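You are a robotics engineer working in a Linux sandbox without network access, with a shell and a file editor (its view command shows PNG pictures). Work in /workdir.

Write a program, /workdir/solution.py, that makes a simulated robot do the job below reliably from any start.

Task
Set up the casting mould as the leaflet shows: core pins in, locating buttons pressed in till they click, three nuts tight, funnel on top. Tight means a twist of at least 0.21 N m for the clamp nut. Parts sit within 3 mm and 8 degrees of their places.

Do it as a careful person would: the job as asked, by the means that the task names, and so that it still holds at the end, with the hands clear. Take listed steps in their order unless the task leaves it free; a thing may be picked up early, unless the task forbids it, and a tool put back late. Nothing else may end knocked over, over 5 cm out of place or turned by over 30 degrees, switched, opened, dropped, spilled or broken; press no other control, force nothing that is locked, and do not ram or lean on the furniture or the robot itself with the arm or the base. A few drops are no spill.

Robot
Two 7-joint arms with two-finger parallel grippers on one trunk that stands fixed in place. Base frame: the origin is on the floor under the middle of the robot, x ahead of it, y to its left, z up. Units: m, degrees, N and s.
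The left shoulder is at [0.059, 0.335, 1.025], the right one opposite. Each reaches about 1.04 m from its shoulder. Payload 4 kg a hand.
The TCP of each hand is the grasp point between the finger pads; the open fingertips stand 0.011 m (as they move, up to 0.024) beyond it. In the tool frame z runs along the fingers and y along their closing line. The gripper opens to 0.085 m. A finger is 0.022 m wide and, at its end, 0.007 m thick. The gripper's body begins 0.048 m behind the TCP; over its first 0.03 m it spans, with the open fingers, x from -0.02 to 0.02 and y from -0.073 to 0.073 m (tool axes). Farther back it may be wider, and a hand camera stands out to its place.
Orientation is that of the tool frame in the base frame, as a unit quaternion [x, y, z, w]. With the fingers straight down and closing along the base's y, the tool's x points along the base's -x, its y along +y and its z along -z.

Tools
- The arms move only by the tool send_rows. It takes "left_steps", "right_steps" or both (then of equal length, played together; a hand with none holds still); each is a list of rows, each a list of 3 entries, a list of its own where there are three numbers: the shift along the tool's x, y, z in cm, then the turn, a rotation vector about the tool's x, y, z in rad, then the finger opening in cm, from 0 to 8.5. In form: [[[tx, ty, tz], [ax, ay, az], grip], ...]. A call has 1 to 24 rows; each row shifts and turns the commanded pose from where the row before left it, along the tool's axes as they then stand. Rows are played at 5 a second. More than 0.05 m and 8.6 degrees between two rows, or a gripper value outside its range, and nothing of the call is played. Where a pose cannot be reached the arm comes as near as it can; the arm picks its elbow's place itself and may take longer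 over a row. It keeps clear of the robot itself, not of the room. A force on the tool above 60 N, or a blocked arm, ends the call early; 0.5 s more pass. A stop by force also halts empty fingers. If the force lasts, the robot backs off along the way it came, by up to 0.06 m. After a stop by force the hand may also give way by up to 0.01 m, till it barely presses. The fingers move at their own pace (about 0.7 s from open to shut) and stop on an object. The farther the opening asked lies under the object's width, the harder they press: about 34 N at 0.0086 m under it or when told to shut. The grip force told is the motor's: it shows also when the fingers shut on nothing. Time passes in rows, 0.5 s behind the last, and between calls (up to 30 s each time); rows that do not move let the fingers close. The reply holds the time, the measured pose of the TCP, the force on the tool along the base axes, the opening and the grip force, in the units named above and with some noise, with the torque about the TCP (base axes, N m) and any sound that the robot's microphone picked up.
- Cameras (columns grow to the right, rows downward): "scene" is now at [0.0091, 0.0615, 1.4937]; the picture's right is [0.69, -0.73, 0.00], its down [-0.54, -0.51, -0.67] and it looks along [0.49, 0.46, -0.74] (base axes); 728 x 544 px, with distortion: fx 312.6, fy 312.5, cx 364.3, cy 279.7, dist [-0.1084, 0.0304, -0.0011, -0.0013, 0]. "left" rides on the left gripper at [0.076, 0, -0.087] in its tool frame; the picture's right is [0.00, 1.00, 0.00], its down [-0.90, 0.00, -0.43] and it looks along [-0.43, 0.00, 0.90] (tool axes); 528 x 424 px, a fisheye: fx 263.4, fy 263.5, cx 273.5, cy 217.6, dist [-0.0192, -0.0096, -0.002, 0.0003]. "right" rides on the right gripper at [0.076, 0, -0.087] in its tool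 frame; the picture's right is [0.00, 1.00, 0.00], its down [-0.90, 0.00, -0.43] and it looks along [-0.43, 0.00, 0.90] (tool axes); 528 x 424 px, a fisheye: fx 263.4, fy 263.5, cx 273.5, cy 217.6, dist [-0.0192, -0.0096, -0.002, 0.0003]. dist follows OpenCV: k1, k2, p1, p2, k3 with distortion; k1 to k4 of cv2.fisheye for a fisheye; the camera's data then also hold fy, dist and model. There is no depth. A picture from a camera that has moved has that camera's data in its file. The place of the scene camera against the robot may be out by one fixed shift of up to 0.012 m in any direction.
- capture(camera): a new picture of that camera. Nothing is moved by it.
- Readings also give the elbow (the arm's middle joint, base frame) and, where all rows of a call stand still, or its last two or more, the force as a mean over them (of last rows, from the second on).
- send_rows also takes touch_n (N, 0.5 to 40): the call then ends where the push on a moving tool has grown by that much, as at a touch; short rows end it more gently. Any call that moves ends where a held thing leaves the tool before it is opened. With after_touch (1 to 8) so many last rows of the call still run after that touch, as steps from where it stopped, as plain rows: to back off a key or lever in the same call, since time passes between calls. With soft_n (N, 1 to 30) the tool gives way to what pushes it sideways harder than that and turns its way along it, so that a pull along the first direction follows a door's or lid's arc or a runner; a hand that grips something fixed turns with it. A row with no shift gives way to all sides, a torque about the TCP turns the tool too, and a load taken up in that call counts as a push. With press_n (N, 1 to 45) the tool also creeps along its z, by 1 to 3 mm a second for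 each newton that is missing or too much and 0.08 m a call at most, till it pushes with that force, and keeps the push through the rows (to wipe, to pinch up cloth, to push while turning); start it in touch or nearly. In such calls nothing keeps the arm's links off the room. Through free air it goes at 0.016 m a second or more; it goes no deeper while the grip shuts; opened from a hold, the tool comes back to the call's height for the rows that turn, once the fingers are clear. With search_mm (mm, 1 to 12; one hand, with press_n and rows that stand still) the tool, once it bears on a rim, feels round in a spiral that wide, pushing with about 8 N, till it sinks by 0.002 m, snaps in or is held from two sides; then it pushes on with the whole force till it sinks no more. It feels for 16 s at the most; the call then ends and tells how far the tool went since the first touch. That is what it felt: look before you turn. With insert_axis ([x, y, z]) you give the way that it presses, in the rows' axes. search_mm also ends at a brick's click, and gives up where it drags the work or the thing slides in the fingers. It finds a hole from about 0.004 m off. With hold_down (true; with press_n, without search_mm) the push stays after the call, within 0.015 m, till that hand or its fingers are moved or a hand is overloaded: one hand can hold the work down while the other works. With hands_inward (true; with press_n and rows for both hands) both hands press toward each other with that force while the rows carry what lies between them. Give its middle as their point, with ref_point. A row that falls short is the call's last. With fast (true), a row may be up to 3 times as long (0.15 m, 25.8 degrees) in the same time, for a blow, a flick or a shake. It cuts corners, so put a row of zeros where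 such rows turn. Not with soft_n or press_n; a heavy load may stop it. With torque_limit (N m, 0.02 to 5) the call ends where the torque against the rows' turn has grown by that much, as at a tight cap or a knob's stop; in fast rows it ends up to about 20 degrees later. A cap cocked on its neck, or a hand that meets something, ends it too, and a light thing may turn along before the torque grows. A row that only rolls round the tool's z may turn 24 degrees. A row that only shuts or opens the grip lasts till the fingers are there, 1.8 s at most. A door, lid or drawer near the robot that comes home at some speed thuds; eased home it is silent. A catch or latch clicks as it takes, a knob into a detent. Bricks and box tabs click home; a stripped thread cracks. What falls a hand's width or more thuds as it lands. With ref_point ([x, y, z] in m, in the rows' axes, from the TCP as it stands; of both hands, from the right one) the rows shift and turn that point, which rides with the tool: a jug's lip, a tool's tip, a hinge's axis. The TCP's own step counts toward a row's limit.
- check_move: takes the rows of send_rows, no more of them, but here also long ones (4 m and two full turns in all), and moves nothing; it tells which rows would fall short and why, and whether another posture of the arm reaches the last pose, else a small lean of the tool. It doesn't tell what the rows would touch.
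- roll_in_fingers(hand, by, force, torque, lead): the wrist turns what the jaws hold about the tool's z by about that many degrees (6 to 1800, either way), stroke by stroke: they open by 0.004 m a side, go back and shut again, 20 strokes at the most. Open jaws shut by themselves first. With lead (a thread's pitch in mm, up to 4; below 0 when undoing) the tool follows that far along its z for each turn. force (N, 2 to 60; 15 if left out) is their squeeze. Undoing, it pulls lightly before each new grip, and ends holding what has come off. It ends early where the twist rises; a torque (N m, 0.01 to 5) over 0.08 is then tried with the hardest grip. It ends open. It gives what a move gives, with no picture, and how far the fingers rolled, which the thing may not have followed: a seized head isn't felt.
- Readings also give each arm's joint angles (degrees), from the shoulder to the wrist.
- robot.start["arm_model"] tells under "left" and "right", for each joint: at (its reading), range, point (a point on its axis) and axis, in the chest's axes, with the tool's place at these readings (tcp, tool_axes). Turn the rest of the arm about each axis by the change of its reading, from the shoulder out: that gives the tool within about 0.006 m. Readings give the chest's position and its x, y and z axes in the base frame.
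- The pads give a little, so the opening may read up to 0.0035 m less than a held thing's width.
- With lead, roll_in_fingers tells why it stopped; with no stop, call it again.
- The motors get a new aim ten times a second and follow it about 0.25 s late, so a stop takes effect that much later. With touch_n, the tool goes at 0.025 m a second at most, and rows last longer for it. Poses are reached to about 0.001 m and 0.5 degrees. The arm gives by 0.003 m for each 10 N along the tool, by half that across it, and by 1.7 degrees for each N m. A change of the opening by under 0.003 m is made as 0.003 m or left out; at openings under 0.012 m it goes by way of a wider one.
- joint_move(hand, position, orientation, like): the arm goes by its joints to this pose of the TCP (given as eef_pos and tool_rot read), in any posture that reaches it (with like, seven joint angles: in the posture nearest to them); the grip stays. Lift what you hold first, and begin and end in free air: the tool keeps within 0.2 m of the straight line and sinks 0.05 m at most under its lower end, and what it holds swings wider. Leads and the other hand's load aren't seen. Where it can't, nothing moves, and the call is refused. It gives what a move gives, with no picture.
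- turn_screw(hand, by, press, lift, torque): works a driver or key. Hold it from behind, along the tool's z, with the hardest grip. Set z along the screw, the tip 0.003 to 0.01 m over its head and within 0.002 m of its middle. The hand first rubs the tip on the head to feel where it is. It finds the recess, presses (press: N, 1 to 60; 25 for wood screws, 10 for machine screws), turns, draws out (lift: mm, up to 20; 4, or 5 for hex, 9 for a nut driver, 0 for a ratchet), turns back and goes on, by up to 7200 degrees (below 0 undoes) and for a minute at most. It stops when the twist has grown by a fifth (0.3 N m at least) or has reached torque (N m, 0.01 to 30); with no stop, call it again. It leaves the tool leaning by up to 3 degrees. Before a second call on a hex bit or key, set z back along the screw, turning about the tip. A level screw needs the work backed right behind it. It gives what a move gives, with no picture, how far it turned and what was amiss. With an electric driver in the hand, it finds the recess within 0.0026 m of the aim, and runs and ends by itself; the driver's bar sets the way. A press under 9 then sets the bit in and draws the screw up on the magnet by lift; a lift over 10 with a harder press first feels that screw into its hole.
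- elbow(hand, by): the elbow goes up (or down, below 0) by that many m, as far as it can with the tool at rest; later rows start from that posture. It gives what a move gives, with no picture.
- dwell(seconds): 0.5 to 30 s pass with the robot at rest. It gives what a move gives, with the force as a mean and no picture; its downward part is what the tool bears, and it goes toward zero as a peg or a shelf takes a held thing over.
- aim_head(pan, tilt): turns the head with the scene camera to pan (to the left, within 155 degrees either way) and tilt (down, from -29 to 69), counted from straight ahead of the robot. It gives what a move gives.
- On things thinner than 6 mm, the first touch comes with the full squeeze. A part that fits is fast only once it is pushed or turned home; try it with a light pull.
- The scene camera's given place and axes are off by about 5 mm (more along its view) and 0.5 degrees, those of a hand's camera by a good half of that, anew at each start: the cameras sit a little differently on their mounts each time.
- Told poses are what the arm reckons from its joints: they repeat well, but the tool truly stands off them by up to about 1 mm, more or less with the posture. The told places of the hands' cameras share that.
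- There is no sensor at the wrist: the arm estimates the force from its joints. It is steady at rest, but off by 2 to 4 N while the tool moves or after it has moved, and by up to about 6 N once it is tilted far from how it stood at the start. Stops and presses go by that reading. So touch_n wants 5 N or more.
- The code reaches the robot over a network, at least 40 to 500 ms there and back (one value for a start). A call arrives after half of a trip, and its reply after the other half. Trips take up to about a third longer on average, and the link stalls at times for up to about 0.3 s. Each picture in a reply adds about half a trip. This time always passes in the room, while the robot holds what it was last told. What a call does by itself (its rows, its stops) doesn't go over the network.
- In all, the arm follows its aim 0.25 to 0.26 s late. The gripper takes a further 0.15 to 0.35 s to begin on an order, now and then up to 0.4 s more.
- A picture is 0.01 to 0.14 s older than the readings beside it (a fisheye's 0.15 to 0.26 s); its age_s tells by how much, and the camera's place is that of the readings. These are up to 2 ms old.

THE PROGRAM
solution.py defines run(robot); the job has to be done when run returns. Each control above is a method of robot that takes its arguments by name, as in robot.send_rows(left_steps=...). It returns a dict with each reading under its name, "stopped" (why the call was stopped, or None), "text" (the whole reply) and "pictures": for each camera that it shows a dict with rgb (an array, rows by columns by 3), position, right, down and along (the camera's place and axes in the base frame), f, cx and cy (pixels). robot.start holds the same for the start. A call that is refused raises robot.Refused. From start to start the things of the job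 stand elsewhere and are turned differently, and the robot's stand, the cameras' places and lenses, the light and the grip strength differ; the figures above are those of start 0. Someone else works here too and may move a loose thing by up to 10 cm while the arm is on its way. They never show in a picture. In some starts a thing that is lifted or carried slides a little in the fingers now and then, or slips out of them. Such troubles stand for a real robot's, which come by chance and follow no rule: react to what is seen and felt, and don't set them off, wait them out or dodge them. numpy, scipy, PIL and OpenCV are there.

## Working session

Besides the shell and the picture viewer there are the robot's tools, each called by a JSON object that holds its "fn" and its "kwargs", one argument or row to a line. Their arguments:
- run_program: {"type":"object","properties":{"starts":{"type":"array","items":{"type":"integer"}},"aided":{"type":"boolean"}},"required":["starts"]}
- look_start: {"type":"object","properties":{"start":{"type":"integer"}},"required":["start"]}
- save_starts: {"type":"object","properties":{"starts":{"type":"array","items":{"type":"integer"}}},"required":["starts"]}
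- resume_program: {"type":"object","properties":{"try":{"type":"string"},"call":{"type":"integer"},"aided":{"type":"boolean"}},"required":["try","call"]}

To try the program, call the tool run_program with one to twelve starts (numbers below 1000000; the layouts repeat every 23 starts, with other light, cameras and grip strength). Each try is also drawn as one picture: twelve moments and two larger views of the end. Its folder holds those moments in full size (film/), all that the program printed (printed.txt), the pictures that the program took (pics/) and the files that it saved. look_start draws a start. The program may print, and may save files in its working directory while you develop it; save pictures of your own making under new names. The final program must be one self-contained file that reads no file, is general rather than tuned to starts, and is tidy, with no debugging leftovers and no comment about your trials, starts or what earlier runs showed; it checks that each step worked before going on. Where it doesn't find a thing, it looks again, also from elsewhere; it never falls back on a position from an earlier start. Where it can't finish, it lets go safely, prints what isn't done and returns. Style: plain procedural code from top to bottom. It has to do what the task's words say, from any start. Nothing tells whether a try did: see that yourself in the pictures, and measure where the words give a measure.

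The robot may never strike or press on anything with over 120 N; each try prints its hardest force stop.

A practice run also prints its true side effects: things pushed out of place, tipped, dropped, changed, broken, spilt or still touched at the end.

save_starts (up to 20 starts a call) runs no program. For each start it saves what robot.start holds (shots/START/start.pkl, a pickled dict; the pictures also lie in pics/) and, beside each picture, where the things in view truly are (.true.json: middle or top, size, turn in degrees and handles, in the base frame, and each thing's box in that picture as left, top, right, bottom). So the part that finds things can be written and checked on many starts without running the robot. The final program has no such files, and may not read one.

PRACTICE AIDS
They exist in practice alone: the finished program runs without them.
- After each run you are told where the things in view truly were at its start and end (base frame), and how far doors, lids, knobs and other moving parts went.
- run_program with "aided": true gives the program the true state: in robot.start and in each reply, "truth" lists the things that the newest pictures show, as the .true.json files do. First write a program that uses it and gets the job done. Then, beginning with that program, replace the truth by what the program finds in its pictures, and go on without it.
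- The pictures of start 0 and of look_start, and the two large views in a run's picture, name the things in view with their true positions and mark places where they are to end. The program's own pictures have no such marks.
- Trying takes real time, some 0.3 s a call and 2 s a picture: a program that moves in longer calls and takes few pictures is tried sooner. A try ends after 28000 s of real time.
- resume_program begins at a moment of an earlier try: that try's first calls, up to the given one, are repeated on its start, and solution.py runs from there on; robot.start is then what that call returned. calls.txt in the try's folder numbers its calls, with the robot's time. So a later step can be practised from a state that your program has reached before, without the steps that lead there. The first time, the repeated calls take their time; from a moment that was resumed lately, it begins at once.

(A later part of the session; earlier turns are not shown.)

{"fn": "run_program", "kwargs": {
  "starts": [22,3,1],
  "aided": true
}}

```text
start 22: the program ran to its end; ended at 1757 s after 786 calls; force stops 0; side effects: none; picture: runs/029_start22/film.png
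truly, at the start (base frame, m): mould table middle [0.535, 0.39, 0.907], turned -90.0 degrees; lower mould half middle [0.435, 0.56, 0.878], turned -70.0 degrees; core pin middle [0.343, 0.421, 0.882], turned -126.0 degrees; core pin middle [0.516, 0.279, 0.882], turned 46.0 degrees; core pin middle [0.388, 0.25, 0.882], turned 68.0 degrees; upper mould half middle [0.613, 0.57, 0.878], turned -105.0 degrees; clamp plate middle [0.433, 0.73, 0.874], turned -87.0 degrees; pouring funnel middle [0.653, 0.341, 0.893], turned -84.0 degrees; locating button middle [0.346, 0.723, 0.877], turned -92.0 degrees; locating button middle [0.428, 0.288, 0.877], turned -37.0 degrees; locating button middle [0.619, 0.255, 0.877], turned 167.0 degrees; clamp nut middle [0.73, 0.304, 0.877], turned 48.0 degrees; clamp nut middle [0.818, 0.334, 0.877], turned -10.0 degrees; clamp nut middle [0.801, 0.248, 0.877], turned -68.0 degrees; fan setting middle [0.581, -0.1, 0.807], turned -90.0 degrees
truly, at the end (base frame, m): mould table middle [0.536, 0.392, 0.907], turned -90.0 degrees; lower mould half middle [0.536, 0.391, 0.892], turned -90.0 degrees; core pin middle [0.554, 0.36, 0.903], turned 97.0 degrees; core pin middle [0.554, 0.423, 0.903], turned 159.0 degrees; upper mould half middle [0.536, 0.392, 0.908], turned 150.0 degrees; clamp plate middle [0.53, 0.404, 0.92], turned 30.0 degrees; pouring funnel middle [0.537, 0.392, 0.933], turned -54.0 degrees; clamp nut middle [0.6, 0.392, 0.931], turned 70.0 degrees; clamp nut middle [0.504, 0.447, 0.931], turned 18.0 degrees; clamp nut middle [0.504, 0.337, 0.931], turned -90.0 degrees
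truly, parts that move: top drawer slides from 0 (shut) to 445 (open) mm: 0 at the start, 0 to 0 on the way, 0 at the end; second drawer slides from 0 (shut) to 445 (open) mm: 0 at the start, 0 to 0 on the way, 0 at the end
 p125 over nut 0.62 [-0.2 -0.1 24. ] turn [-0.1  0.1 60.1] 
  p125 down 7.5 [array([-0.5,  0.4,  0.6])]
  p126 sits nut 0.70 [-1.  1.  4.] turn [0. 0. 0.] true-m [ 1.1 -1.4  3.2] yaw 37.0 tilt 0
  p126 roll None 720.0 ['fingers rolled: 720.0', 'strokes: 6']
  p126 roll None 720.0 ['fingers rolled: 720.0', 'strokes: 6']
  p126 roll None 720.0 ['fingers rolled: 720.0', 'strokes: 6']
  p126 roll the twist at the wrist rose to the torque asked for 45.0 ['fingers rolled: 45.0', 'strokes: 2', 'stopped: the twist at the wrist rose to the torque asked for']
[saved nut2 at t=1446.70]
  p127 plan nut 0.69 [800.3 248.7 876.8]  ('seat', 'left', [30.0, 20.0, 0.0, 0.0], 30, '0.4') true-m [ 0.7 -0.7  0.2] yaw -68.0 tilt 0 t=1451
  p128 hover nut 0.69 [0.5 0.1 0. ] turn [-0. -0.  0.] true-m [ 0.1 -0.8  0.2] yaw -68.0 tilt 0
  p129 hand nut 0.64 [0.7 0.4 0. ] turn [-0. -0. -0.] true-m [-0.6 -0.2  1.2] yaw -68.0 tilt 1
  p130 slid nut 0.62 was 0.62 [-0.1  0.  -0.1] turn [-0.  0. -0.] true-m [-1.1 -1.3  0.6] yaw -68.0 tilt 1
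  p130 mould table 0.64 [ 1.4  1.3 -0. ] turn [0. 0. 0.] true-m [-1.5 -1.3  0.2] yaw -90.0 tilt 0
  p130 over nut 0.64 [-0.5  0.3 23.9] turn [-0.  -0.  -0.1] 
  p130 down 6.6 [array([-1.7,  1.7,  1.9])]
  p131 sits nut 0.68 [-1.  -0.5  4. ] turn [-0. -0.  0.] true-m [-0.7 -0.3  3.2] yaw -69.0 tilt 0
  p131 roll None 720.0 ['fingers rolled: 720.0', 'strokes: 6']
  p131 roll None 720.0 ['fingers rolled: 720.0', 'strokes: 6']
  p131 roll None 720.0 ['fingers rolled: 720.0', 'strokes: 6']
  p131 roll the twist at the wrist rose to the torque asked for 46.0 ['fingers rolled: 46.0', 'strokes: 2', 'stopped: the twist at the wrist rose to the torque asked for']
[saved funnel0 at t=1710.20]
  p132 plan funnel 0.83 [652.3 341.7 892.8]  ('seat', 'left', [150.0, 0.0, 0.0, 0.0], 180, '0.1') true-m [ 0.7 -0.7  0.2] yaw -84.0 tilt 0 t=1714
  p133 hover funnel 0.73 [-0.5 -0.   0. ] turn [ 0.  0. -0.] true-m [ 1.2 -0.7  0.2] yaw -84.0 tilt 0
  p134 hand funnel 0.64 [-0.2 -0.   0. ] turn [ 0.  0. -0.] true-m [1.3 0.3 0.2] yaw -84.0 tilt 0
  p135 slid funnel 0.67 was 0.68 [ 0.1 -0.   0.3] turn [ 0.  -0.2 -0. ] true-m [ 0.2 -0.2 -0.4] yaw -54.0 tilt 0
  p135 mould plate 0.41 [-1.7 -1.1  0. ] turn [-0.  -0.  -0.4] true-m [-5.9 11.8  0.2] yaw 30.0 tilt 0
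  p135 over funnel 0.64 [ 0.2  0.1 18.5] turn [-0.4  0.2 30.4] 
  p135 down -0.4 [array([-1. , -0.3, -0.4])]
  p136 sits funnel 0.87 [1. 0. 1.] turn [-0.  0.  0.] true-m [ 0.1 -0.2 -0.8] yaw -54.0 tilt 0
The mould is set up.

start 3: the program crashed; ended at 339 s after 180 calls; force stops 0; side effects: mould lower is still touched; picture: runs/029_start3/film.png
truly, at the start (base frame, m): mould table middle [0.619, -0.138, 0.907], turned -135.0 degrees; lower mould half middle [0.668, 0.053, 0.878], turned -115.0 degrees; core pin middle [0.421, -0.1, 0.882], turned -109.0 degrees; core pin middle [0.534, -0.24, 0.882], turned 147.0 degrees; core pin middle [0.459, -0.142, 0.882], turned -40.0 degrees; upper mould half middle [0.801, -0.065, 0.878], turned -150.0 degrees; clamp plate middle [0.844, 0.147, 0.874], turned -32.0 degrees; pouring funnel middle [0.626, -0.295, 0.893], turned -136.0 degrees; locating button middle [0.524, -0.199, 0.877], turned 41.0 degrees; locating button middle [0.577, -0.252, 0.877], turned -119.0 degrees; locating button middle [0.486, -0.173, 0.877], turned 83.0 degrees; clamp nut middle [0.692, -0.267, 0.877], turned -99.0 degrees; clamp nut middle [0.715, -0.354, 0.877], turned -141.0 degrees; clamp nut middle [0.781, -0.41, 0.877], turned 64.0 degrees
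truly, at the end (base frame, m): mould table middle [0.618, -0.138, 0.907], turned -135.0 degrees; lower mould half middle [0.618, -0.139, 0.967], turned 105.0 degrees; core pin middle [0.421, -0.1, 0.882], turned -109.0 degrees; core pin middle [0.534, -0.24, 0.882], turned 147.0 degrees; core pin middle [0.459, -0.142, 0.882], turned -40.0 degrees; upper mould half middle [0.801, -0.065, 0.878], turned -150.0 degrees; clamp plate middle [0.844, 0.147, 0.874], turned -32.0 degrees; pouring funnel middle [0.626, -0.295, 0.893], turned -136.0 degrees; locating button middle [0.524, -0.199, 0.877], turned 41.0 degrees; locating button middle [0.577, -0.252, 0.877], turned -119.0 degrees; locating button middle [0.486, -0.173, 0.877], turned 83.0 degrees; clamp nut middle [0.692, -0.267, 0.877], turned -99.0 degrees; clamp nut middle [0.715, -0.354, 0.877], turned -141.0 degrees; clamp nut middle [0.781, -0.41, 0.877], turned 64.0 degrees; top drawer middle [0.723, -0.044, 0.738], slid to 0.0 (shut 0.0, open 0.445); leaflet middle [0.955, -0.177, 1.003], turned -135.0 degrees
truly, parts that move: top drawer slides from 0 (shut) to 445 (open) mm: 0 at the start, 0 to 0 on the way, 0 at the end; second drawer slides from 0 (shut) to 445 (open) mm: 0 at the start, 0 to 0 on the way, 0 at the end
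2.3 -0.7  0.1] true-m [-0.1 -0.5  4. ] yaw 105.0 tilt 4
  p30 over lower 0.80 [ 0.6  0.3 55.4] turn [-0.  -0.1  0.1] 
  p30 down 53.7 [array([ 1.8, -1. , -1.4])]
  p31 slid lower 0.80 was 0.75 [0.4 0.1 1. ] turn [-2.2 -0.8  0. ] true-m [ 0.1 -0.6  3.8] yaw 105.0 tilt 4
  p31 over lower 0.80 [-0.1  0.3 55.1] turn [ 0.4 -0.1 -0. ] 
  p31 down 53.7 [array([ 2.3,  1.1, -2.3])]
  p32 slid lower 0.76 was 0.68 [-0.   0.   0.4] turn [-2.4 -0.7  0.1] true-m [ 0.6 -1.   3.9] yaw 105.0 tilt 4
  p32 over lower 0.76 [ 0.2 -0.2 55.4] turn [ 0.1 -0.1 -0.4] 
  p32 down 54.1 [array([ 1.8,  0. , -2.5])]
  p33 slid lower 0.05 was 0.00 [0.4 0.  2. ] turn [2.9 0.9 0. ] true-m [ 1.  -1.5  2.5] yaw 106.0 tilt 4
  p33 over lower 0.76 [ 0.3  0.5 64.4] turn [  -0.1   -0.3 -120.2] 
  p33 down 57.0 [array([-0.6,  0.4, -2.4])]
Traceback (most recent call last):
  File "solution.py", line 1925, in run
    try: _run(robot)
         ~~~~^^^^^^^
  File "solution.py", line 1863, in run
    install(*steps[0])
    ~~~~~~~^^^^^^^^^^^
  File "solution.py", line 1919, in install
    save('%s%d'%(kind,index)); return _install(kind,index)
                                      ~~~~~~~~^^^^^^^^^^^^
  File "solution.py", line 1841, in install
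    put_in(thing, index, move)
    ~~~~~~^^^^^^^^^^^^^^^^^^^^
  File "solution.py", line 1695, in put_in
    insert(hand, thing.kind, index, move.yaw)
    ~~~~~~^^^^^^^^^^^^^^^^^^^^^^^^^^^^^^^^^^^
  File "solution.py", line 1670, in insert
    view = look_in_hand(hand)
  File "solution.py", line 1542, in look_in_hand
    note("slid", found, trials[0, 0])
    ~~~~^^^^^^^^^^^^^^^^^^^^^^^^^^^^^
  File "solution.py", line 1913, in note
    elif what=='slid': print(n,a.kind,'%.2f was %.2f'%(a.score,b.score),(middle(a)-middle(b))*1000,'turn',np.degrees(Rotation.from_matrix(a.axes@b.axes.T).as_rotvec()),tr(b))
                                                                                                                     ~~~~~~~~~~~~~~~~~~~~^^^^^^^^^^^^^^^^^
  File "scipy/spatial/transform/_rotation.pyx", line 1143, in scipy.spatial.transform._rotation.Rotation.from_matrix
ValueError: Non-positive determinant (left-handed or null coordinate frame) in rotation matrix 0: [[2.1e+26 9.8e+25 2.8e+21]
 [9.8e+25 4.6e+25 1.3e+21]
 [2.8e+21 1.3e+21 3.8e+16]].

start 1: the program ran to its end; ended at 1649 s after 933 calls; force stops 0; side effects: none; picture: runs/029_start1/film.png
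truly, at the start (base frame, m): mould table middle [0.39, -0.535, 0.907], turned 180.0 degrees; lower mould half middle [0.56, -0.435, 0.878], turned -160.0 degrees; core pin middle [0.759, -0.408, 0.882], turned 125.0 degrees; core pin middle [0.273, -0.516, 0.882], turned 97.0 degrees; core pin middle [0.247, -0.388, 0.882], turned -159.0 degrees; upper mould half middle [0.57, -0.613, 0.878], turned 165.0 degrees; clamp plate middle [0.778, -0.555, 0.874], turned -119.0 degrees; pouring funnel middle [0.304, -0.694, 0.893], turned -89.0 degrees; locating button middle [0.692, -0.435, 0.877], turned -77.0 degrees; locating button middle [0.243, -0.444, 0.877], turned -144.0 degrees; locating button middle [0.281, -0.45, 0.877], turned -90.0 degrees; clamp nut middle [0.42, -0.653, 0.877], turned -180.0 degrees; clamp nut middle [0.289, -0.408, 0.877], turned 178.0 degrees; clamp nut middle [0.344, -0.839, 0.877], turned 74.0 degrees; top drawer middle [0.53, -0.543, 0.738], slid to 0.0 (shut 0.0, open 0.445); leaflet middle [0.6, -0.801, 1.003], turned 180.0 degrees
truly, at the end (base frame, m): mould table middle [0.39, -0.535, 0.907], turned 180.0 degrees; lower mould half middle [0.391, -0.535, 0.892], turned 60.0 degrees; core pin middle [0.391, -0.5, 0.903], turned 112.0 degrees; core pin middle [0.421, -0.553, 0.903], turned 96.0 degrees; upper mould half middle [0.39, -0.535, 0.908], turned 60.0 degrees; clamp plate middle [0.393, -0.53, 0.92], turned -27.0 degrees; pouring funnel middle [0.304, -0.694, 0.893], turned -89.0 degrees; locating button middle [0.357, -0.516, 0.903], turned -163.0 degrees; locating button middle [0.391, -0.574, 0.903], turned -75.0 degrees; clamp nut middle [0.42, -0.653, 0.877], turned -180.0 degrees; clamp nut middle [0.289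, -0.408, 0.877], turned 178.0 degrees; clamp nut middle [0.344, -0.839, 0.877], turned 74.0 degrees; leaflet middle [0.6, -0.801, 1.003], turned 180.0 degrees
truly, parts that move: top drawer slides from 0 (shut) to 445 (open) mm: 0 at the start, 0 to 0 on the way, 0 at the end; second drawer slides from 0 (shut) to 445 (open) mm: 0 at the start, 0 to 0 on the way, 0 at the end
 [ 3.3  3.  -4.3] yaw -44.0 tilt 13
  p99 over plate 0.04 [-0.1  0.2 19.2] turn [ 0.  0. -0.] 
  p99 down 17.6 [array([ 0.5, -1.7,  1.5])]
  p100 slid plate 0.06 was -0.00 [ 0.1 -0.4 -5.2] turn [ 3.  -1.7  0.2] true-m [ 3.1  3.3 -4.2] yaw -44.0 tilt 13
  p100 over plate 0.04 [-0.5  0.1 19.6] turn [-0.   0.1 -0. ] 
  p100 down 17.8 [array([ 0.1, -0.7, -0.2])]
  p101 slid plate 0.06 was -0.00 [ 0.8  0.  -1.9] turn [ 7.6 -4.3  0.1] true-m [ 4.2  3.  -4.3] yaw -44.0 tilt 13
  p101 over plate 0.04 [-0.1  0.3 19.4] turn [0.1 0.1 0.1] 
  p101 down 17.6 [array([-1.2, -1.5, -0.1])]
  p102 slid plate 0.07 was -0.00 [0.1 0.5 0.9] turn [-10.3   5.8  -0. ] true-m [ 5.2  3.4 -3.7] yaw -44.0 tilt 14
  p102 over plate 0.04 [-0.   0.6 31.9] turn [0.1 0.1 0.1] 
  p102 down 17.8 [array([-1.1, -0.2, -0.1])]
  p103 slid plate 0.05 was -0.01 [-0.4  0.8 -8. ] turn [ 2.6 -1.4 -0.1] true-m [ 3.2  3.9 -3.4] yaw -44.0 tilt 14
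  p103 over plate 0.04 [ 0.1  0.5 20.1] turn [ 0.2 -0.  -0.2] 
  p103 down 17.7 [array([-1. , -1.5,  0.1])]
  p104 slid plate 0.04 was -0.00 [-0.  -0.1  1.9] turn [-0.   0.  -0.4] true-m [ 4.1  3.6 -3.3] yaw -44.0 tilt 14
  p104 over plate 0.04 [ 0.1 -0.4 20.1] turn [ 0.1 -0.1 -0.1] 
  p104 down 17.7 [array([-0.5, -0.6,  1.1])]
  p105 slid plate 0.02 was 0.01 [0.  0.1 0. ] turn [ 0.1 -0.1  0. ] true-m [ 3.2  3.6 -4. ] yaw -42.0 tilt 13
  p105 over plate 0.04 [-0.1 -1.6 18.4] turn [-0.2  0.1  0.2] 
  p105 down 1.8 [array([-1.3, -0.8,  1.5])]
  p106 sits plate 0.10 [-1. -1. 11.] turn [0. 0. 0.] true-m [  4.4   6.4 -10.6] yaw -27.0 tilt 0
  p107 sits plate 0.09 [-1. -1. 11.] turn [0. 0. 0.] true-m [  4.4   6.4 -10.6] yaw -27.0 tilt 0
plate 1: no loose plate was where it had been seen
plate 1: no loose plate was where it had been seen
plate 1: no loose plate was where it had been seen
plate 1: no loose plate was where it had been seen
plate 1: no loose plate was where it had been seen
plate 1: no loose plate was where it had been seen
plate 1: no loose plate was where it had been seen
plate 1: no loose plate was where it had been seen
plate 1: no loose plate was where it had been seen
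plate 1: no loose plate was where it had been seen
plate 1: no loose plate was where it had been seen
plate 1: no loose plate was where it had been seen
plate 1: no loose plate was where it had been seen
plate 1: no loose plate was where it had been seen
plate 1: no loose plate was where it had been seen
Not done: plate 1, nut 1, nut 2, nut 3, funnel 1 (the plate could not be put in)
```

```bash
cd /workdir; cut -c1-150 runs/029_start22/printed.txt | grep -v "roll None" | sed 's/array//; s/turn \[/t[/; s/true-m/T/; s/  */ /g' | head -150
```

```text
 p10 felt -1.3
top 0.8698 [305.7 295.5] ra0.83 lo0.85 up0.91 pl0.91 ta0.71 fu0.89 nu0.79 nu0.76 nu0.75 pi0.87 pi0.87 pi0.82 bu0.59 bu0.43 bu0.41 t=98
 p12 mould table 0.74 [ 0.7 -0.3 -0. ] t[ 0. 0. -0.1] T [-0.1 -0.1 0.2] yaw -90.0 tilt 0
[saved lower0 at t=109.60]
 p13 plan lower 0.87 [434.9 560. 877.8] ('seat', 'left', [150.0, 0.0, -1.0, 0.0], 120, '0.0') T [ 0.1 -0. 0.2] yaw -70.0 tilt 0 t=113
 p14 mould table 0.80 [-0.6 -0. -0. ] t[ 0. -0. -0.1] T [ 0.5 -0.1 0.2] yaw -90.0 tilt 0
 p15 hover lower 0.83 [-0.5 -0.2 0. ] t[-0. 0. -0.2] T [0.6 0.1 0.2] yaw -70.0 tilt 0
 p16 hand lower 0.67 [-0.5 -0.2 -0. ] t[ 0. -0. -0.8] T [1.1 0.4 0.2] yaw -71.0 tilt 0
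 p17 slid lower 0.78 was 0.15 [-1. 0.1 -5.8] t[0.9 1.2 0.4] T [ 0.6 0.3 -3.7] yaw -90.0 tilt 1
 p17 over lower 0.78 [-0.3 0.1 63.9] t[ 0.4 -0.1 -0.2] 
 p17 down 48.3 [([-1. , -0.4, -1.8])]
 p18 slid lower 0.66 was 0.22 [ 0.6 -0.2 4.8] t[-0.1 -0. 0.4] T [2. 0.1 5.8] yaw -90.0 tilt 4
 p18 over lower 0.66 [ 0.4 0.5 49.9] t[ 0.3 -0.7 0. ] 
 ! 82 send_rows None stopped in row 4 (left hand): the held thing left the tool; the commanded pose is now the measured one
lower 1: the lower slipped out of the fingers
 ! 83 send_rows None stopped in row 3 (left hand): the held thing left the tool; the commanded pose is now the measured one
 p19 sits lower 0.75 [1. 1. 0.] t[0. 0. 0.] T [ 0.5 -0.1 0.2] yaw -90.0 tilt 0
[saved pin0 at t=160.10]
 p21 plan pin 0.71 [387.7 249.5 881.8] ('seat', 'left', [30.0, 0.0, 0.0, 0.0], 120, '0.0') T [0.3 0.5 0.2] yaw 68.0 tilt 0 t=168
 p22 hover pin 0.70 [ 0.1 0.5 -0. ] t[ 0. -0. -0.] T [ 0.2 -0.1 0.2] yaw 68.0 tilt 0
 p23 hand pin 0.54 [-0.2 -0.1 -0. ] t[ 0. -0. -0.] T [ 0.4 -0. 0.2] yaw 68.0 tilt 0
 p24 slid pin 0.47 was 0.43 [ 0. -0.4 0.9] t[ 0. 0. -0.] T [0.4 0. 0.8] yaw 158.0 tilt 0
 p24 mould lower 0.77 [0.9 1.4 0. ] t[0. 0. 0.2] T [ 0.5 -0.5 0.2] yaw -90.0 tilt 0
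 p24 over pin 0.54 [ 0.6 0.2 12.9] t[ 0. 0.2 90. ] 
 p24 down -0.3 [([-1.6, 0.4, 3. ])]
 p25 sits pin 0.58 [0.5 0. 1. ] t[0. 0. 0.] T [ 0.2 0.4 -0.8] yaw 159.0 tilt 0
[saved pin1 at t=208.00]
 p27 plan pin 0.78 [515.7 279. 881.8] ('seat', 'left', [75.0, 0.0, 0.0, 0.0], 60, '0.0') T [ 0.3 -0. 0.2] yaw 46.0 tilt 0 t=220
 p28 hover pin 0.71 [-0.4 0.3 -0. ] t[ 0. -0. 0.] T [ 0.6 -0.3 0.2] yaw 46.0 tilt 0
 p29 hand pin 0.50 [-0.4 0.1 -0. ] t[ 0. -0. 0.] T [-0. -0.4 0.2] yaw 46.0 tilt 1
 p30 slid pin 0.40 was 0.40 [ 0.5 0. -0.9] t[ 0. -0. 0.] T [ 0.2 -0.6 0.5] yaw 31.0 tilt 1
 p30 mould lower 0.68 [0.5 0.4 0. ] t[ 0. -0. -0.] T [ 0. -0.9 0.2] yaw -90.0 tilt 0
 p30 over pin 0.50 [ 0.3 0.1 13.2] t[ 0.1 -0.1 -15.1] 
 p30 down -0.3 [([-2.2, 0.6, 1.3])]
 p31 sits pin 0.57 [-0.5 -0.5 0. ] t[0. 0. 0.] T [ 0.3 -0.3 0.2] yaw 32.0 tilt 0
[saved pin2 at t=261.40]
 p33 plan pin 0.75 [342.6 420.4 881.8] ('seat', 'left', [180.0, 0.0, 0.0, 0.0], 45, '0.6') T [0.4 0.6 0.2] yaw -126.0 tilt 0 t=269
 p34 hover pin 0.69 [-1. 0.4 0. ] t[ 0. -0. 0.] T [1.4 0.2 0.2] yaw -126.0 tilt 0
 p35 hand pin 0.42 [-0.8 0.2 0. ] t[-0. -0. -0.] T [2.2 0. 0.2] yaw -126.0 tilt 0
 p36 slid pin 0.43 was 0.29 [-0. 0.8 -3. ] t[-0. 0. 0.] T [-1.2 -1. 0. ] yaw 99.0 tilt 0
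 p36 mould lower 0.71 [-0.1 0.2 0. ] t[ 0. -0. 0.1] T [ 0.1 -1. 0.2] yaw -90.0 tilt 0
 p36 over pin 0.43 [ 0.4 0.4 13. ] t[ -0.1 0.1 -134.8] 
 p36 down 5.6 [([0.3, 1.4, 0.1])]
 p37 slid pin 0.45 was 0.45 [-0.4 -0.7 1.2] t[ 0. -0. 0.] T [-1.4 -2.7 3.1] yaw 99.0 tilt 2
 p37 mould lower 0.72 [0. 0.1 0. ] t[0. 0. 0.] T [ 0.1 -1.2 0.2] yaw -90.0 tilt 0
 p37 over pin 0.43 [ 0.3 0.6 13.6] t[ 0. 0.6 -134.8] 
 p37 down 5.3 [([-0.7, 2.9, 0.9])]
 p38 slid pin 0.49 was 0.43 [-0.4 -0. 1. ] t[-4.2 4.3 0. ] T [-1.3 -2.7 3.9] yaw 98.0 tilt 4
 p38 mould lower 0.72 [-0.2 -0.1 0. ] t[ 0. -0. 0.] T [ 0.3 -1.1 0.2] yaw -90.0 tilt 0
 p38 over pin 0.49 [ 0.1 0.1 13.3] t[ -0.1 0.4 -135.3] 
 p38 down -2.2 [([-0.8, 0.5, 1.1])]
 p39 sits pin 0.50 [-0.5 -1. 0. ] t[0. 0. 0.] T [ 0.8 -0.2 0.2] yaw 97.0 tilt 0
[saved button0 at t=330.30]
 p49 plan button 0.47 [428.7 287.1 876.3] L-41 ('lay', 'left', [165.0, 0.0, 0.0, 0.0], 80, '0.5') T [-0.7 0.9 0.7] yaw -37.0 tilt 90 t=373
 p50 hover button 0.54 [-0.8 0.4 -0. ] t[-0. -0. 0.] T [0.1 0.4 0.7] yaw -37.0 tilt 90
 p51 hand button 0.54 [ 0.1 -0.6 -0. ] t[ 0. 0. -0.] T [0. 0. 0.7] yaw -132.0 tilt 90
 p53 plan button 0.45 [436.3 501.7 876.3] L-90 ('stand', 'left', [0.0, 30.0, 1.0, 0.0], 120, '0.1') T [ 0.7 0.3 -0.3] yaw -179.0 tilt 90 t=411
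 p54 hover button 0.57 [ 0.6 0.6 -0. ] t[-0. 0. 0.] T [ 0.2 -0.4 -0.3] yaw -179.0 tilt 90
 p55 hand button 0.34 [ 0. -0.8 0. ] t[0. 0. 0.] T [ 0.2 0.4 -0.3] yaw -179.0 tilt 90
 p57 plan button 0.59 [345. 722. 876.3] L-91 ('lay', 'left', [0.0, 0.0, 0.0, 0.0], 0, '0.1') T [1. 1. 0.7] yaw -92.0 tilt 90 t=451
 p58 hover button 0.43 [ 1.8 -0.9 0. ] t[-0. 0. 0.] T [-0.8 2. 0.7] yaw -92.0 tilt 90
 p59 hand button 0.49 [ 0.1 0.8 -0. ] t[-0. 0. -0.] T [0.2 1.2 0.7] yaw 179.0 tilt 90
 p61 plan button 0.49 [409.9 603.9 876.3] L1 ('stand', 'left', [0.0, 30.0, 1.0, 0.0], 160, '0.1') T [-0.9 -0.9 -0.3] yaw -90.0 tilt 90 t=481
 p62 hover button 0.56 [ 1.5 1.6 -0. ] t[ 0. -0. -0.] T [-2.5 -2.4 -0.3] yaw -90.0 tilt 90
 p63 hand button 0.31 [ 0. -0. -0.] t[-0. 0. -0.] T [-2.5 -0.4 -0.3] yaw -90.0 tilt 90
 p65 plan button 0.56 [485.9 533.4 879.6] ('seat', 'left', [75.0, 0.0, 0.0, 0.0], 180, '0.2') T [0.1 0.6 0.4] yaw 74.0 tilt 0 t=519
 p66 hover button 0.51 [ 0. 0.7 -0. ] t[ 0. 0. -0.] T [ 0. -0.2 0.4] yaw 74.0 tilt 0
 p67 hand button 0.28 [-0.1 0.3 0. ] t[-0. 0. -0.] T [ 0.1 -0.5 0.4] yaw 74.0 tilt 0
 p68 slid button 0.44 was 0.31 [ 0.1 -0.5 0.9] t[0. 0. 0.] T [ 0.5 -0.5 0.8] yaw 179.0 tilt 0
 p68 mould lower 0.62 [-0.2 -0.8 0. ] t[-0. 0. -0.4] T [ 0.5 -0.3 0.2] yaw -90.0 tilt 0
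 p68 over button 0.44 [-0.4 0.4 10.9] t[ -0.1 0.3 105. ] 
 p68 down 2.1 [([-1.6, -0.6, 0.8])]
 ! 341 send_rows snap stopped in row 7 (left hand): the force on the tool changed by as much as was asked; the commanded pose now lies on the row's 
 p69 sits button 0.48 [0.5 0. 2. ] t[0. 0. 0.] T [ 0. -0.2 -1.6] yaw 179.0 tilt 0
[saved button1 at t=564.50]
 p71 plan button 0.50 [531.2 667.4 879.6] ('seat', 'left', [75.0, 0.0, 0.0, 0.0], 120, '0.2') T [-0.2 0.6 0.4] yaw 115.0 tilt 0 t=573
 p72 hover button 0.33 [-0.2 0.3 0. ] t[-0. 0. -0.] T [-0. 0.3 0.4] yaw 115.0 tilt 0
 p73 hand button 0.22 [0.2 1. 0. ] t[-0. 0. -0.] T [-0.2 -0.7 1.4] yaw 115.0 tilt 0
 p74 slid button 0.49 was 0.34 [ 0.7 -0.8 2. ] t[-2.6 -1.5 -0. ] T [ 0.3 -0.7 1.3] yaw 160.0 tilt 0
 p74 mould lower 0.72 [0. 0.3 0. ] t[ 0. -0. 0.2] T [ 0.5 -0.6 0.2] yaw -90.0 tilt 0
 p74 over button 0.49 [ 0.5 0. 10.8] t[ 0. 0.2 45.3] 
 ! 375 send_rows snap stopped in row 8 (left hand): the force on the tool changed by as much as was asked; the commanded pose now lies on the row's 
 p74 down 2.2 [([ 0.3, -0.9, -1.4])]
 p75 sits button 0.48 [0. 0.5 0. ] t[0. 0. 0.] T [ 0. -0.9 0.4] yaw 163.0 tilt 0
[saved button2 at t=612.00]
 p77 plan button 0.47 [618.5 254.7 876.3] L168 ('lay', 'left', [0.0, 0.0, 0.0, 0.0], 240, '0.1') T [0.5 0.3 0.7] yaw 167.0 tilt 90 t=622
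 p78 hover button 0.53 [-1. 0.1 0. ] t[0. 0. 0.] T [1.5 0.2 0.7] yaw 167.0 tilt 90
 p79 hand button 0.44 [-0.1 -0.6 0. ] t[0. 0. 0.] T [ 1.6 -0.2 0.7] yaw -109.0 tilt 90
 p81 plan button 0.54 [491.9 516.3 876.3] L-120 ('stand', 'left', [0.0, 30.0, 1.0, 0.0], 160, '0.2') T [ 0.1 0.7 -0.3] yaw -30.0 tilt 90 t=657
 p82 hover button 0.46 [ 0.8 0.7 -0. ] t[ 0. -0. -0.] T [-0.7 0. -0.3] yaw -30.0 tilt 90
 p83 hand button 0.30 [-0.4 -0.9 0. ] t[ 0. -0. 0.] T [ 0.7 1. -0.3] yaw -30.0 tilt 90
 p85 plan button 0.43 [545.5 683.7 879.6] ('seat', 'left', [0.0, 0.0, 0.0, 0.0], 240, '0.2') T [0.5 0.3 0.4] yaw -155.0 tilt 0 t=695
 p86 hover button 0.48 [0.9 1.2 0. ] t[-0. -0. 0.] T [-0.4 -0.9 0.4] yaw -155.0 tilt 0
 p87 hand button 0.18 [0.4 0.1 0. ] t[0. 0. 0.] T [-0.8 -0. 0.4] yaw -155.0 tilt 2
 p88 slid button 0.52 was 0.52 [0.2 0.9 0.5] t[-0. 0. 0.] T [-0.2 0.9 0.4] yaw 85.0 tilt 2
 p88 mould lower 0.71 [ 0.5 -0.4 0. ] t[-0. 0. 0.] T [ 0. -0.2 0.2] yaw -90.0 tilt 0
 p88 over button 0.18 [-0.1 0.5 10.9] t[ -0.2 -0.2 -120.2] 
 ! 453 send_rows snap stopped in row 9 (left hand): the force on the tool changed by as much as was asked; the commanded pose now lies on the row's 
 p88 down -0.1 [([-0.8, 0.4, -1.7])]
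 p89 sits button 0.50 [1. 0. 3.] t[0. 0. 0.] T [-0.5 -0.4 -2.6] yaw 85.0 tilt 0
[saved upper0 at t=737.30]
 p90 plan upper 0.82 [612.9 569.9 877.8] ('seat', 'left', [90.0, 0.0, 1.0, 0.0], 240, '0.0') T [0.1 0.1 0.2] yaw -105.0 tilt 0 t=742
 p91 mould table 0.71 [0.3 0.7 0. ] t[ 0. -0. 0.1] T [-0.3 0.1 0.2] yaw -90.0 tilt 0
 p92 hover upper 0.86 [-0.4 0.6 -0. ] t[ 0. 0. -0.1] T [ 0.4 -0.6 0.2] yaw -105.0 tilt 0
upper 1: the fingers did not get the upper
 p93 plan upper 0.88 [613.1 570.6 877.8] ('seat', 'left', [90.0, 0.0, 1.0, 0.0], 240, '0.1') T [-0.1 -0.6 0.2] yaw -105.0 tilt 0 t=768
 p94 mould table 0.76 [-0.1 0.1 0. ] t[ 0. -0. 0.] T [-0.1 0. 0.2] yaw -90.0 tilt 0
 p95 hover upper 0.85 [0. 0.1 0. ] t[-0. -0. 0.1] T [-0.2 -0.7 0.2] yaw -105.0 tilt 0
upper 1: the fingers did not get the upper
 p96 plan upper 0.89 [613.5 570.6 877.8] ('seat', 'left', [280.0, 0.0, -1.0, 0.0], 120, '0.1') T [ 0.5 -0.6 0.2] yaw -105.0 tilt 0 t=796
 p97 mould table 0.65 [-0.2 0.3 0. ] t[ 0. -0. -0.] T [ 0.1 -0.3 0.2] yaw -90.0 tilt 0
 p98 hover upper 0.85 [ 0.3 -0.8 0. ] t[ 0. -0. 0.] T [0.2 0.1 0.2] yaw -105.0 tilt 0
 p99 hand upper 0.52 [-0.7 -1.1 0. ] t[-0. 0. -0.6] T [0.9 0.2 0.2] yaw -106.0 tilt 0
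 p100 slid upper 0.50 was 0.42 [ 0.2 0.2 -2.6] t[ 0.8 2.3 -0.1] T [ 0.8 -0.3 -0.2] yaw 150.0 tilt 0
 p100 over upper 0.50 [ 0.1 0.3 48.1] t[ 0. -0.1 -120.2] 
 p100 down 24.9 [([-2.2, 2.6, -0.2])]
 p101 slid upper 0.27 was 0.18 [ 0.3 -0.4 2.9] t[-0.9 -2.7 0.6] T [ 0.7 -0.4 8.7] yaw 150.0 tilt 8
 p101 over upper 0.50 [ 0.2 -0.1 26.3] t[-0.1 -0.1 -0.1] 
 p101 down 20.8 [([-1.3, 0.9, -4.1])]
 p102 slid upper 0.30 was 0.17 [-0.1 -0.5 4.4] t[-0.8 -2.1 -0.3] T [-0.1 -0.9 7.9] yaw 150.0 tilt 6
 p102 over upper 0.50 [-0.1 -0.1 22.7] t[-0. 0.1 0.1] 
 p102 down 15.8 [([-0.8, 2.5, -2.8])]
 p103 slid upper 0.30 was 0.25 [-0.2 0. 4.5] t[-0.4 -1. 0.1] T [-0.3 -0.5 7.1] yaw 150.0 tilt 5
 p103 over upper 0.50 [-0.1 0.2 17.7] t[-0. 0.1 0.1] 
 p103 down 16.4 [([-1.4, 1.2, -3.7])]
 p104 slid upper 0.33 was 0.25 [-0.4 0.1 4.2] t[-0.3 -1. -0.3] T [-0.5 -0.7 6.8] yaw 150.0 tilt 5
 p104 over upper 0.50 [-0. 0. 18.6] t[-0.1 -0. -0.2] 
 p104 down -4.5 [([-1.2, 0.7, 3.7])]
 p105 sits upper 0.75 [ 0. -0.5 -2. ] t[0. 0. 0.] T [1.1 0.2 2.2] yaw 150.0 tilt 0
[saved plate0 at t=867.90]
 p106 plan plate 0.89 [418.5 729.2 873.8] ('seat', 'left', [150.0, 0.0, -1.0, 0.0], 240, '0.5') T [14.5 0.8 0.2] yaw -87.0 tilt 0 t=872
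 p107 mould table 0.67 [ 0.4 -0.4 0. ] t[ 0. -0. -0.1] T [-0.4 0.1 0.2] yaw -90.0 tilt 0
 p108 hover plate 0.84 [-0.1 0.3 0. ] t[-0. 0. 0.1] T [14.5 0.5 0.2] yaw -87.0 tilt 0
 p109 hand plate 0.78 [-1.1 0.1 0. ] t[-0. 0. -1.7] T [14.6 0.3 0.2] yaw -89.0 tilt 0
 p110 slid plate 0.83 was 0.83 [-0. -0. 0.] t[ 0.2 0. -0.1] T [-6.4 11.9 0.4] yaw 30.0 tilt 0
 p110 over plate 0.78 [-0. 0.2 32.1] t[ -0.1 0.1 119.9] 
 p110 down 0.1 [([-0.1, 0.2, 3.2])]
 p111 sits plate 0.84 [0. 0.5 2. ] t[0. 0. 0.] T [-6.4 11.6 -1.8] yaw 30.0 tilt 0
[saved nut0 at t=916.90]
 p112 plan nut 0.71 [729.5 304.1 876.8] ('seat', 'left', [120.0, 0.0, 0.0, 0.0], 180, '0.2') T [ 0.5 -0.1 0.2] yaw 48.0 tilt 0 t=920
 p113 hover nut 0.63 [-0.3 0.4 -0. ] t[-0. -0. 0.] T [ 0.8 -0.6 0.2] yaw 48.0 tilt 0
 p114 hand nut 0.55 [-0.4 0. 0. ] t[ 0. -0. -0.] T [ 0.2 -0.6 0.2] yaw 53.0 tilt 0
 p115 slid nut 0.58 was 0.47 [0. 0.1 1.5] t[ 0. 3.1 -0. ] T [0. 0.7 0.8] yaw 113.0 tilt 0
 p115 mould table 0.61 [ 0.3 0.3 -0. ] t[-0. -0. -0.2] T [-0.7 -0.1 0.2] yaw -90.0 tilt 0
 p115 over nut 0.58 [-0.1 0.2 24.2] t[-0. 0.1 60. ] 
 p115 down 8.2 [([-0.7, 0.5, 2. ])]
 p116 sits nut 0.70 [ 0. 0.5 11. ] t[ 0. 0. -0.] T [-0.7 -0.5 -3.8] yaw 113.0 tilt 0
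 p117 sits nut 0.81 [-0.5 0. 8. ] t[ 0. 0. -0.] T [-0.2 0. -0.8] yaw 113.0 tilt 0
 p117 roll the twist at the wrist rose to the torque asked for 21.0 ['fingers rolled: 21.0', 'strokes: 2', 'stopped: the twist at the wrist rose to t
[saved nut1 at t=1164.50]
```

```bash
cd /workdir && cat > lg.sh <<'E'
#!/bin/bash
grep -v "roll None" runs/$1/printed.txt | sed 's/array//; s/turn \[/t[/; s/true-m/T/; s/  */ /g; s/\[ /[/g; s/ \]/]/g; s/-0\. /0 /g; s/-0\.\]/0]/g; s/0\. /0 /g; s/ t\[0 0 0\.*\]//; s/\.0,/,/g; s/; the commanded.*//; s/send_rows //' | cut -c1-140
E
chmod +x lg.sh; ./lg.sh 029_start3 | head -42; echo; ./lg.sh 029_start1 | grep -v "pin\|button" | head -75
```

```text
 p17 felt 0.1
top 0.8701 [304. 296.4] ra0.81 lo0.82 up0.92 pl0.91 ta0.69 fu0.71 nu0.78 nu0.74 nu0.61 pi0.86 pi0.85 pi0.84 bu0.55 bu0.41 bu0.38 t=180
 p19 mould table 0.74 [-0.7 -0.4 0] t[0 0 -0.1] T [0.4 -0.6 -0.1] yaw -135.0 tilt 0
[saved lower0 at t=206.40]
 p20 plan lower 0.83 [668.9 54. 878.1] ('seat', 'right', [270, -10, -1, 0.0], 120, '0.2') T [-0.9 -1. -0.1] yaw -115.0 tilt 0 t=218
 p21 mould table 0.78 [-0.7 0 0] t[0 0 0.5] T [1.1 -0.5 -0.1] yaw -135.0 tilt 0
 p22 hover lower 0.83 [-0.4 -1.1 0] t[0 0 0.5] T [-0.6 0.1 -0.1] yaw -115.0 tilt 0
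 p23 hand lower 0.50 [0.2 0.2 0] t[0 0 0.2] T [0.2 -0.1 -0.1] yaw -115.0 tilt 0
 p24 slid lower 0.80 was 0.53 [-0.5 0.4 -2.9] t[2. 0.5 -0.3] T [-0.1 0.3 0.6] yaw 106.0 tilt 0
 p24 over lower 0.80 [-0.1 0.2 63.8] t[-0.2 -0.2 -120.] 
 p24 down 53.5 [([-0.7, 1.4, -2.7])]
 p25 slid lower 0.81 was 0.79 [0.5 0.3 0.7] t[-1.4 -0.5 -0.1] T [0.6 -0.3 3.5] yaw 105.0 tilt 3
 p25 over lower 0.80 [-0.1 0.1 55.] t[0 0 0.2] 
 p25 down 54.4 [([-1.3, 0.7, -1.5])]
 p26 slid lower 0.80 was 0.78 [0 0.1 0.5] t[-0.8 -0.4 0.4] T [0.2 -0.6 4.4] yaw 106.0 tilt 3
 p26 over lower 0.80 [0.4 -0.1 64.1] t[-0.2 0.1 -119.7] 
 p26 down 53.3 [([-1.9, 1.1, -2.4])]
 p27 slid lower 0.81 was 0.77 [0.5 0.1 0.9] t[-1.2 -0.5 0.2] T [0.4 -0.2 3.8] yaw 106.0 tilt 3
 p27 over lower 0.80 [-0.2 -0.1 55.1] t[0.1 0 0.2] 
 p27 down 54.0 [([-1.2, 2. , -2.1])]
 p28 slid lower 0.81 was 0.76 [0.1 0.2 0.9] t[-1.8 -0.6 0.1] T [0.3 -0.5 4.] yaw 106.0 tilt 3
 p28 over lower 0.80 [0.3 -0.5 63.9] t[-0.1 0.2 -119.9] 
 p28 down 53.5 [([-0.7, -0.5, -2.4])]
 p29 slid lower 0.81 was 0.77 [0.6 0.4 0.8] t[-2.4 -0.7 -0.1] T [0.8 -0.6 3.7] yaw 106.0 tilt 3
 p29 over lower 0.80 [0.1 0.2 55.3] t[0.1 -0.1 0.1] 
 p29 down 53.8 [([1.9, -0.4, -1.4])]
 p30 slid lower 0.81 was 0.76 [0.6 0 1.1] t[-2.3 -0.7 0.1] T [-0.1 -0.5 4.] yaw 105.0 tilt 4
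 p30 over lower 0.80 [0.6 0.3 55.4] t[0 -0.1 0.1] 
 p30 down 53.7 [([1.8, -1. , -1.4])]
 p31 slid lower 0.80 was 0.75 [0.4 0.1 1.] t[-2.2 -0.8 0.] T [0.1 -0.6 3.8] yaw 105.0 tilt 4
 p31 over lower 0.80 [-0.1 0.3 55.1] t[0.4 -0.1 0] 
 p31 down 53.7 [([2.3, 1.1, -2.3])]
 p32 slid lower 0.76 was 0.68 [0 0 0.4] t[-2.4 -0.7 0.1] T [0.6 -1. 3.9] yaw 105.0 tilt 4
 p32 over lower 0.76 [0.2 -0.2 55.4] t[0.1 -0.1 -0.4] 
 p32 down 54.1 [([1.8, 0 , -2.5])]
 p33 slid lower 0.05 was 0.00 [0.4 0 2.] t[2.9 0.9 0.] T [1. -1.5 2.5] yaw 106.0 tilt 4
 p33 over lower 0.76 [0.3 0.5 64.4] t[-0.1 -0.3 -120.2] 
 p33 down 57.0 [([-0.6, 0.4, -2.4])]
Traceback (most recent call last):

 p10 felt -0.8
top 0.8696 [300.1 298.8] ra0.71 lo0.81 up0.89 pl0.90 ta0.73 fu0.80 nu0.74 nu0.69 nu0.67 pi0.85 pi0.84 pi0.84 bu0.45 bu0.42 bu0.40 t=105
 p12 mould table 0.74 [0 0.2 0] t[0 0 0.3] T [-0.3 -0.1 0.4] yaw 180.0 tilt 0
[saved lower0 at t=119.60]
 p13 plan lower 0.84 [559.9 -435.7 877.6] ('seat', 'right', [150, 0, -1, 0.0], 120, '0.0') T [0.1 0.7 0.4] yaw -160.0 tilt 0 t=123
 p14 mould table 0.86 [-0.5 0.3 0] t[0 0 -0.3] T [0.2 -0.3 0.4] yaw 180.0 tilt 0
 p15 hover lower 0.83 [0.2 -0.1 0.] t[0 0 -0.1] T [-0.1 0.8 0.4] yaw -160.0 tilt 0
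 p16 hand lower 0.73 [0 -0.1 0] t[0 0 -0.2] T [0.9 -0.2 0.4] yaw -160.0 tilt 0
 p17 slid lower 0.80 was 0.61 [0.4 0.7 -2.7] t[0.7 -0.6 -0.2] T [-0.8 -0.9 -0.1] yaw 60.0 tilt 0
 p17 over lower 0.80 [0.2 0.6 64.6] t[0.1 0.1 -119.9] 
 p17 down 55.8 [([-0.8, -0.4, -0.5])]
 p18 slid lower 0.80 was 0.80 [-0.2 -0.2 0.2] t[-0.1 0 0.2] T [-1.1 -1.5 2.8] yaw 60.0 tilt 2
 p18 over lower 0.80 [-0.2 0.6 63.4] t[-0.1 -0.2 -119.8] 
 p18 down 46.3 [([-0.5, -0.5, -3.1])]
 p19 slid lower 0.49 was 0.48 [-0.1 0.5 -1.1] t[0.1 0 0.5] T [-0.1 -0.6 3.9] yaw 60.0 tilt 5
 p19 over lower 0.80 [-0.1 0.2 48.3] t[0.1 0.2 0] 
 p19 down 39.9 [([0.1, -0.3, -3.6])]
 p20 slid lower 0.51 was 0.50 [0.1 0.1 0.2] t[0 0 0.2] T [-0.8 -0.8 3.6] yaw 60.0 tilt 5
 p20 over lower 0.80 [0.2 0.1 42.1] t[0.1 -0.2 0.] 
 p20 down 40.0 [([0.5, -2.4, -3.2])]
 p21 slid lower 0.52 was 0.50 [-0.1 0.1 0.1] t[-0.3 0.2 0.2] T [-0.9 -0.7 3.4] yaw 60.0 tilt 5
 p21 over lower 0.80 [-0.1 0.1 42.3] t[0.3 -0.1 0] 
 p21 down 40.4 [([0.2, 0.4, -1.9])]
 p22 slid lower 0.51 was 0.48 [-0.1 0.3 -0.7] t[0.1 0 0.1] T [-0.9 -0.7 3.1] yaw 60.0 tilt 4
 p22 over lower 0.80 [0 0.3 43.5] t[0.1 0.1 -0.1] 
 p22 down 0.8 [([-0.4, -0.9, -3.5])]
 p23 sits lower 0.77 [0.5 -1. -1.] T [-0.3 -0.3 1.4] yaw 60.0 tilt 0
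 p28 mould lower 0.73 [0.9 -0.6 0] t[0 0 0.2] T [-0.7 -0.7 0.4] yaw 60.0 tilt 0
 p28 down -0.4 [([0.6, -0.5, 0.9])]
 p34 mould lower 0.66 [-0.8 -0.2 0.] t[0 0 -0.3] T [0.1 -0.5 0.4] yaw 60.0 tilt 0
 p34 down 9.6 [([-1.3, -0.5, 0.1])]
 p35 mould lower 0.65 [0 0.3 0.] t[0 0 0.4] T [0.1 -0.8 0.4] yaw 60.0 tilt 0
 p35 down 9.0 [([0.2, -0.8, 1.])]
 p36 mould lower 0.66 [-0.2 -0.2 0] t[0 0 -0.2] T [0.4 -0.6 0.4] yaw 60.0 tilt 0
 p36 down 7.6 [([0.4, -0.3, 0.3])]
 p37 mould lower 0.68 [0 0 0] T [0.4 0.4 0.4] yaw 60.0 tilt 0
 p37 down 0.3 [([-0.1, -0.7, 0.5])]
 p43 mould lower 0.74 [0.5 0.7 0] t[0 0 -0.4] T [-0.1 -0.3 0.4] yaw 60.0 tilt 0
 p43 down -0.4 [([0.3, -0.8, 1.8])]
 p61 mould lower 0.69 [0 -1.5 0.] t[0 0 -0.1] T [-0.1 1.2 0.4] yaw 60.0 tilt 0
 ! 337 snap stopped in row 8 (right hand): the force on the tool changed by as much as was asked
 p61 down 1.5 [([-1.4, -0.3, -1.7])]
 p71 mould lower 0.68 [0 0.3 0.] T [-0.1 0.8 0.4] yaw 60.0 tilt 0
 p71 down 0.2 [([-1.7, -1.1, 1.6])]
 ! 393 snap stopped in row 5 (right hand): the force on the tool changed by as much as was asked
 p77 mould lower 0.68 [1. 0.1 0.] t[0 0 -0.1] T [-1. 0.8 0.4] yaw 60.0 tilt 0
 ! 428 snap stopped in row 8 (right hand): the force on the tool changed by as much as was asked
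 p77 down 2.0 [([-0.4, 0 , -1.8])]
[saved upper0 at t=761.60]
 p79 plan upper 0.86 [570.4 -613.2 877.6] ('seat', 'right', [150, 0, -1, 0.0], 120, '0.0') T [-0.4 0.2 0.4] yaw 165.0 tilt 0 t=765
 p80 mould table 0.54 [-1.3 0.3 0.] t[0 0 0.8] T [0.3 0.4 0.4] yaw 180.0 tilt 0
 p81 hover upper 0.83 [-0.5 -0.4 0] T [0.1 0.6 0.4] yaw 165.0 tilt 0
upper 1: the fingers did not get the upper
 p82 plan upper 0.79 [570.2 -615.9 877.6] ('seat', 'right', [150, 0, -1, 0.0], 240, '0.1') T [-0.2 0.9 0.4] yaw 165.0 tilt 0 t=794
 p83 mould table 0.55 [0 0.1 0.] t[0 0 0.1] T [0.3 0.3 0.4] yaw 180.0 tilt 0
 p84 hover upper 0.82 [-0.7 0.5 0] T [0.5 0.4 0.4] yaw 165.0 tilt 0
upper 1: the fingers did not get the upper
 p85 plan upper 0.75 [569.8 -617.7 877.6] ('seat', 'right', [270, 0, -1, 0.0], 240, '0.1') T [0.2 0.7 0.4] yaw 165.0 tilt 0 t=820
 p86 mould table 0.51 [0 0 0] t[0 0 -0.3] T [0.3 0.3 0.4] yaw 180.0 tilt 0
 p87 hover upper 0.86 [0.8 0.6 0] T [-0.6 0.1 0.4] yaw 165.0 tilt 0
 p88 hand upper 0.88 [1.8 -0.2 0] t[0 0 -0.5] T [-1.3 0.3 0.4] yaw 165.0 tilt 0
 p89 slid upper 0.80 was 0.81 [0.1 0.1 -0.3] t[-0.1 0.1 -0.1] T [0.4 0.8 0.6] yaw 60.0 tilt 0
 p89 over upper 0.88 [-0.3 0 47.8] t[-0.2 -0.4 -119.8] 
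 p89 down 0.3 [([-0.7, 1.1, -1.9])]
 p90 sits upper 0.81 [0.5 -0.5 -2.] T [-0.2 0.8 2.4] yaw 60.0 tilt 0
[saved plate0 at t=862.60]
 p91 plan plate 0.88 [765.8 -548.7 873.6] ('seat', 'right', [210, -20, 1, 0.0], 240, '0.7') T [12.2 -6.3 0.4] yaw -119.0 tilt 0 t=867
 p92 mould table 0.67 [-0.1 0 0.] t[0 0 0.2] T [0.4 0.4 0.4] yaw 180.0 tilt 0
 p93 hover plate 0.85 [0.1 0.2 0.] T [12.1 -6.4 0.4] yaw -119.0 tilt 0
 p94 hand plate 0.04 [-0.3 -0.1 0] t[0 0 -0.6] T [9.4 -4.3 0.4] yaw -113.0 tilt 0
 p95 slid plate 0.11 was 0.05 [-0.8 0 3.9] T [5.1 4.8 -3.] yaw -46.0 tilt 7
 p95 over plate 0.04 [0 0.2 32.4] t[0 -0.1 0] 
 p95 down 17.8 [([-0.5, 0.9, -0.1])]
 p96 slid plate 0.06 was -0.01 [0 0.4 -6.] t[2.6 -1.5 0] T [3.8 4.2 -4.2] yaw -44.0 tilt 13
 p96 over plate 0.04 [-0.3 0.3 19.5] t[0 -0.1 0] 
```

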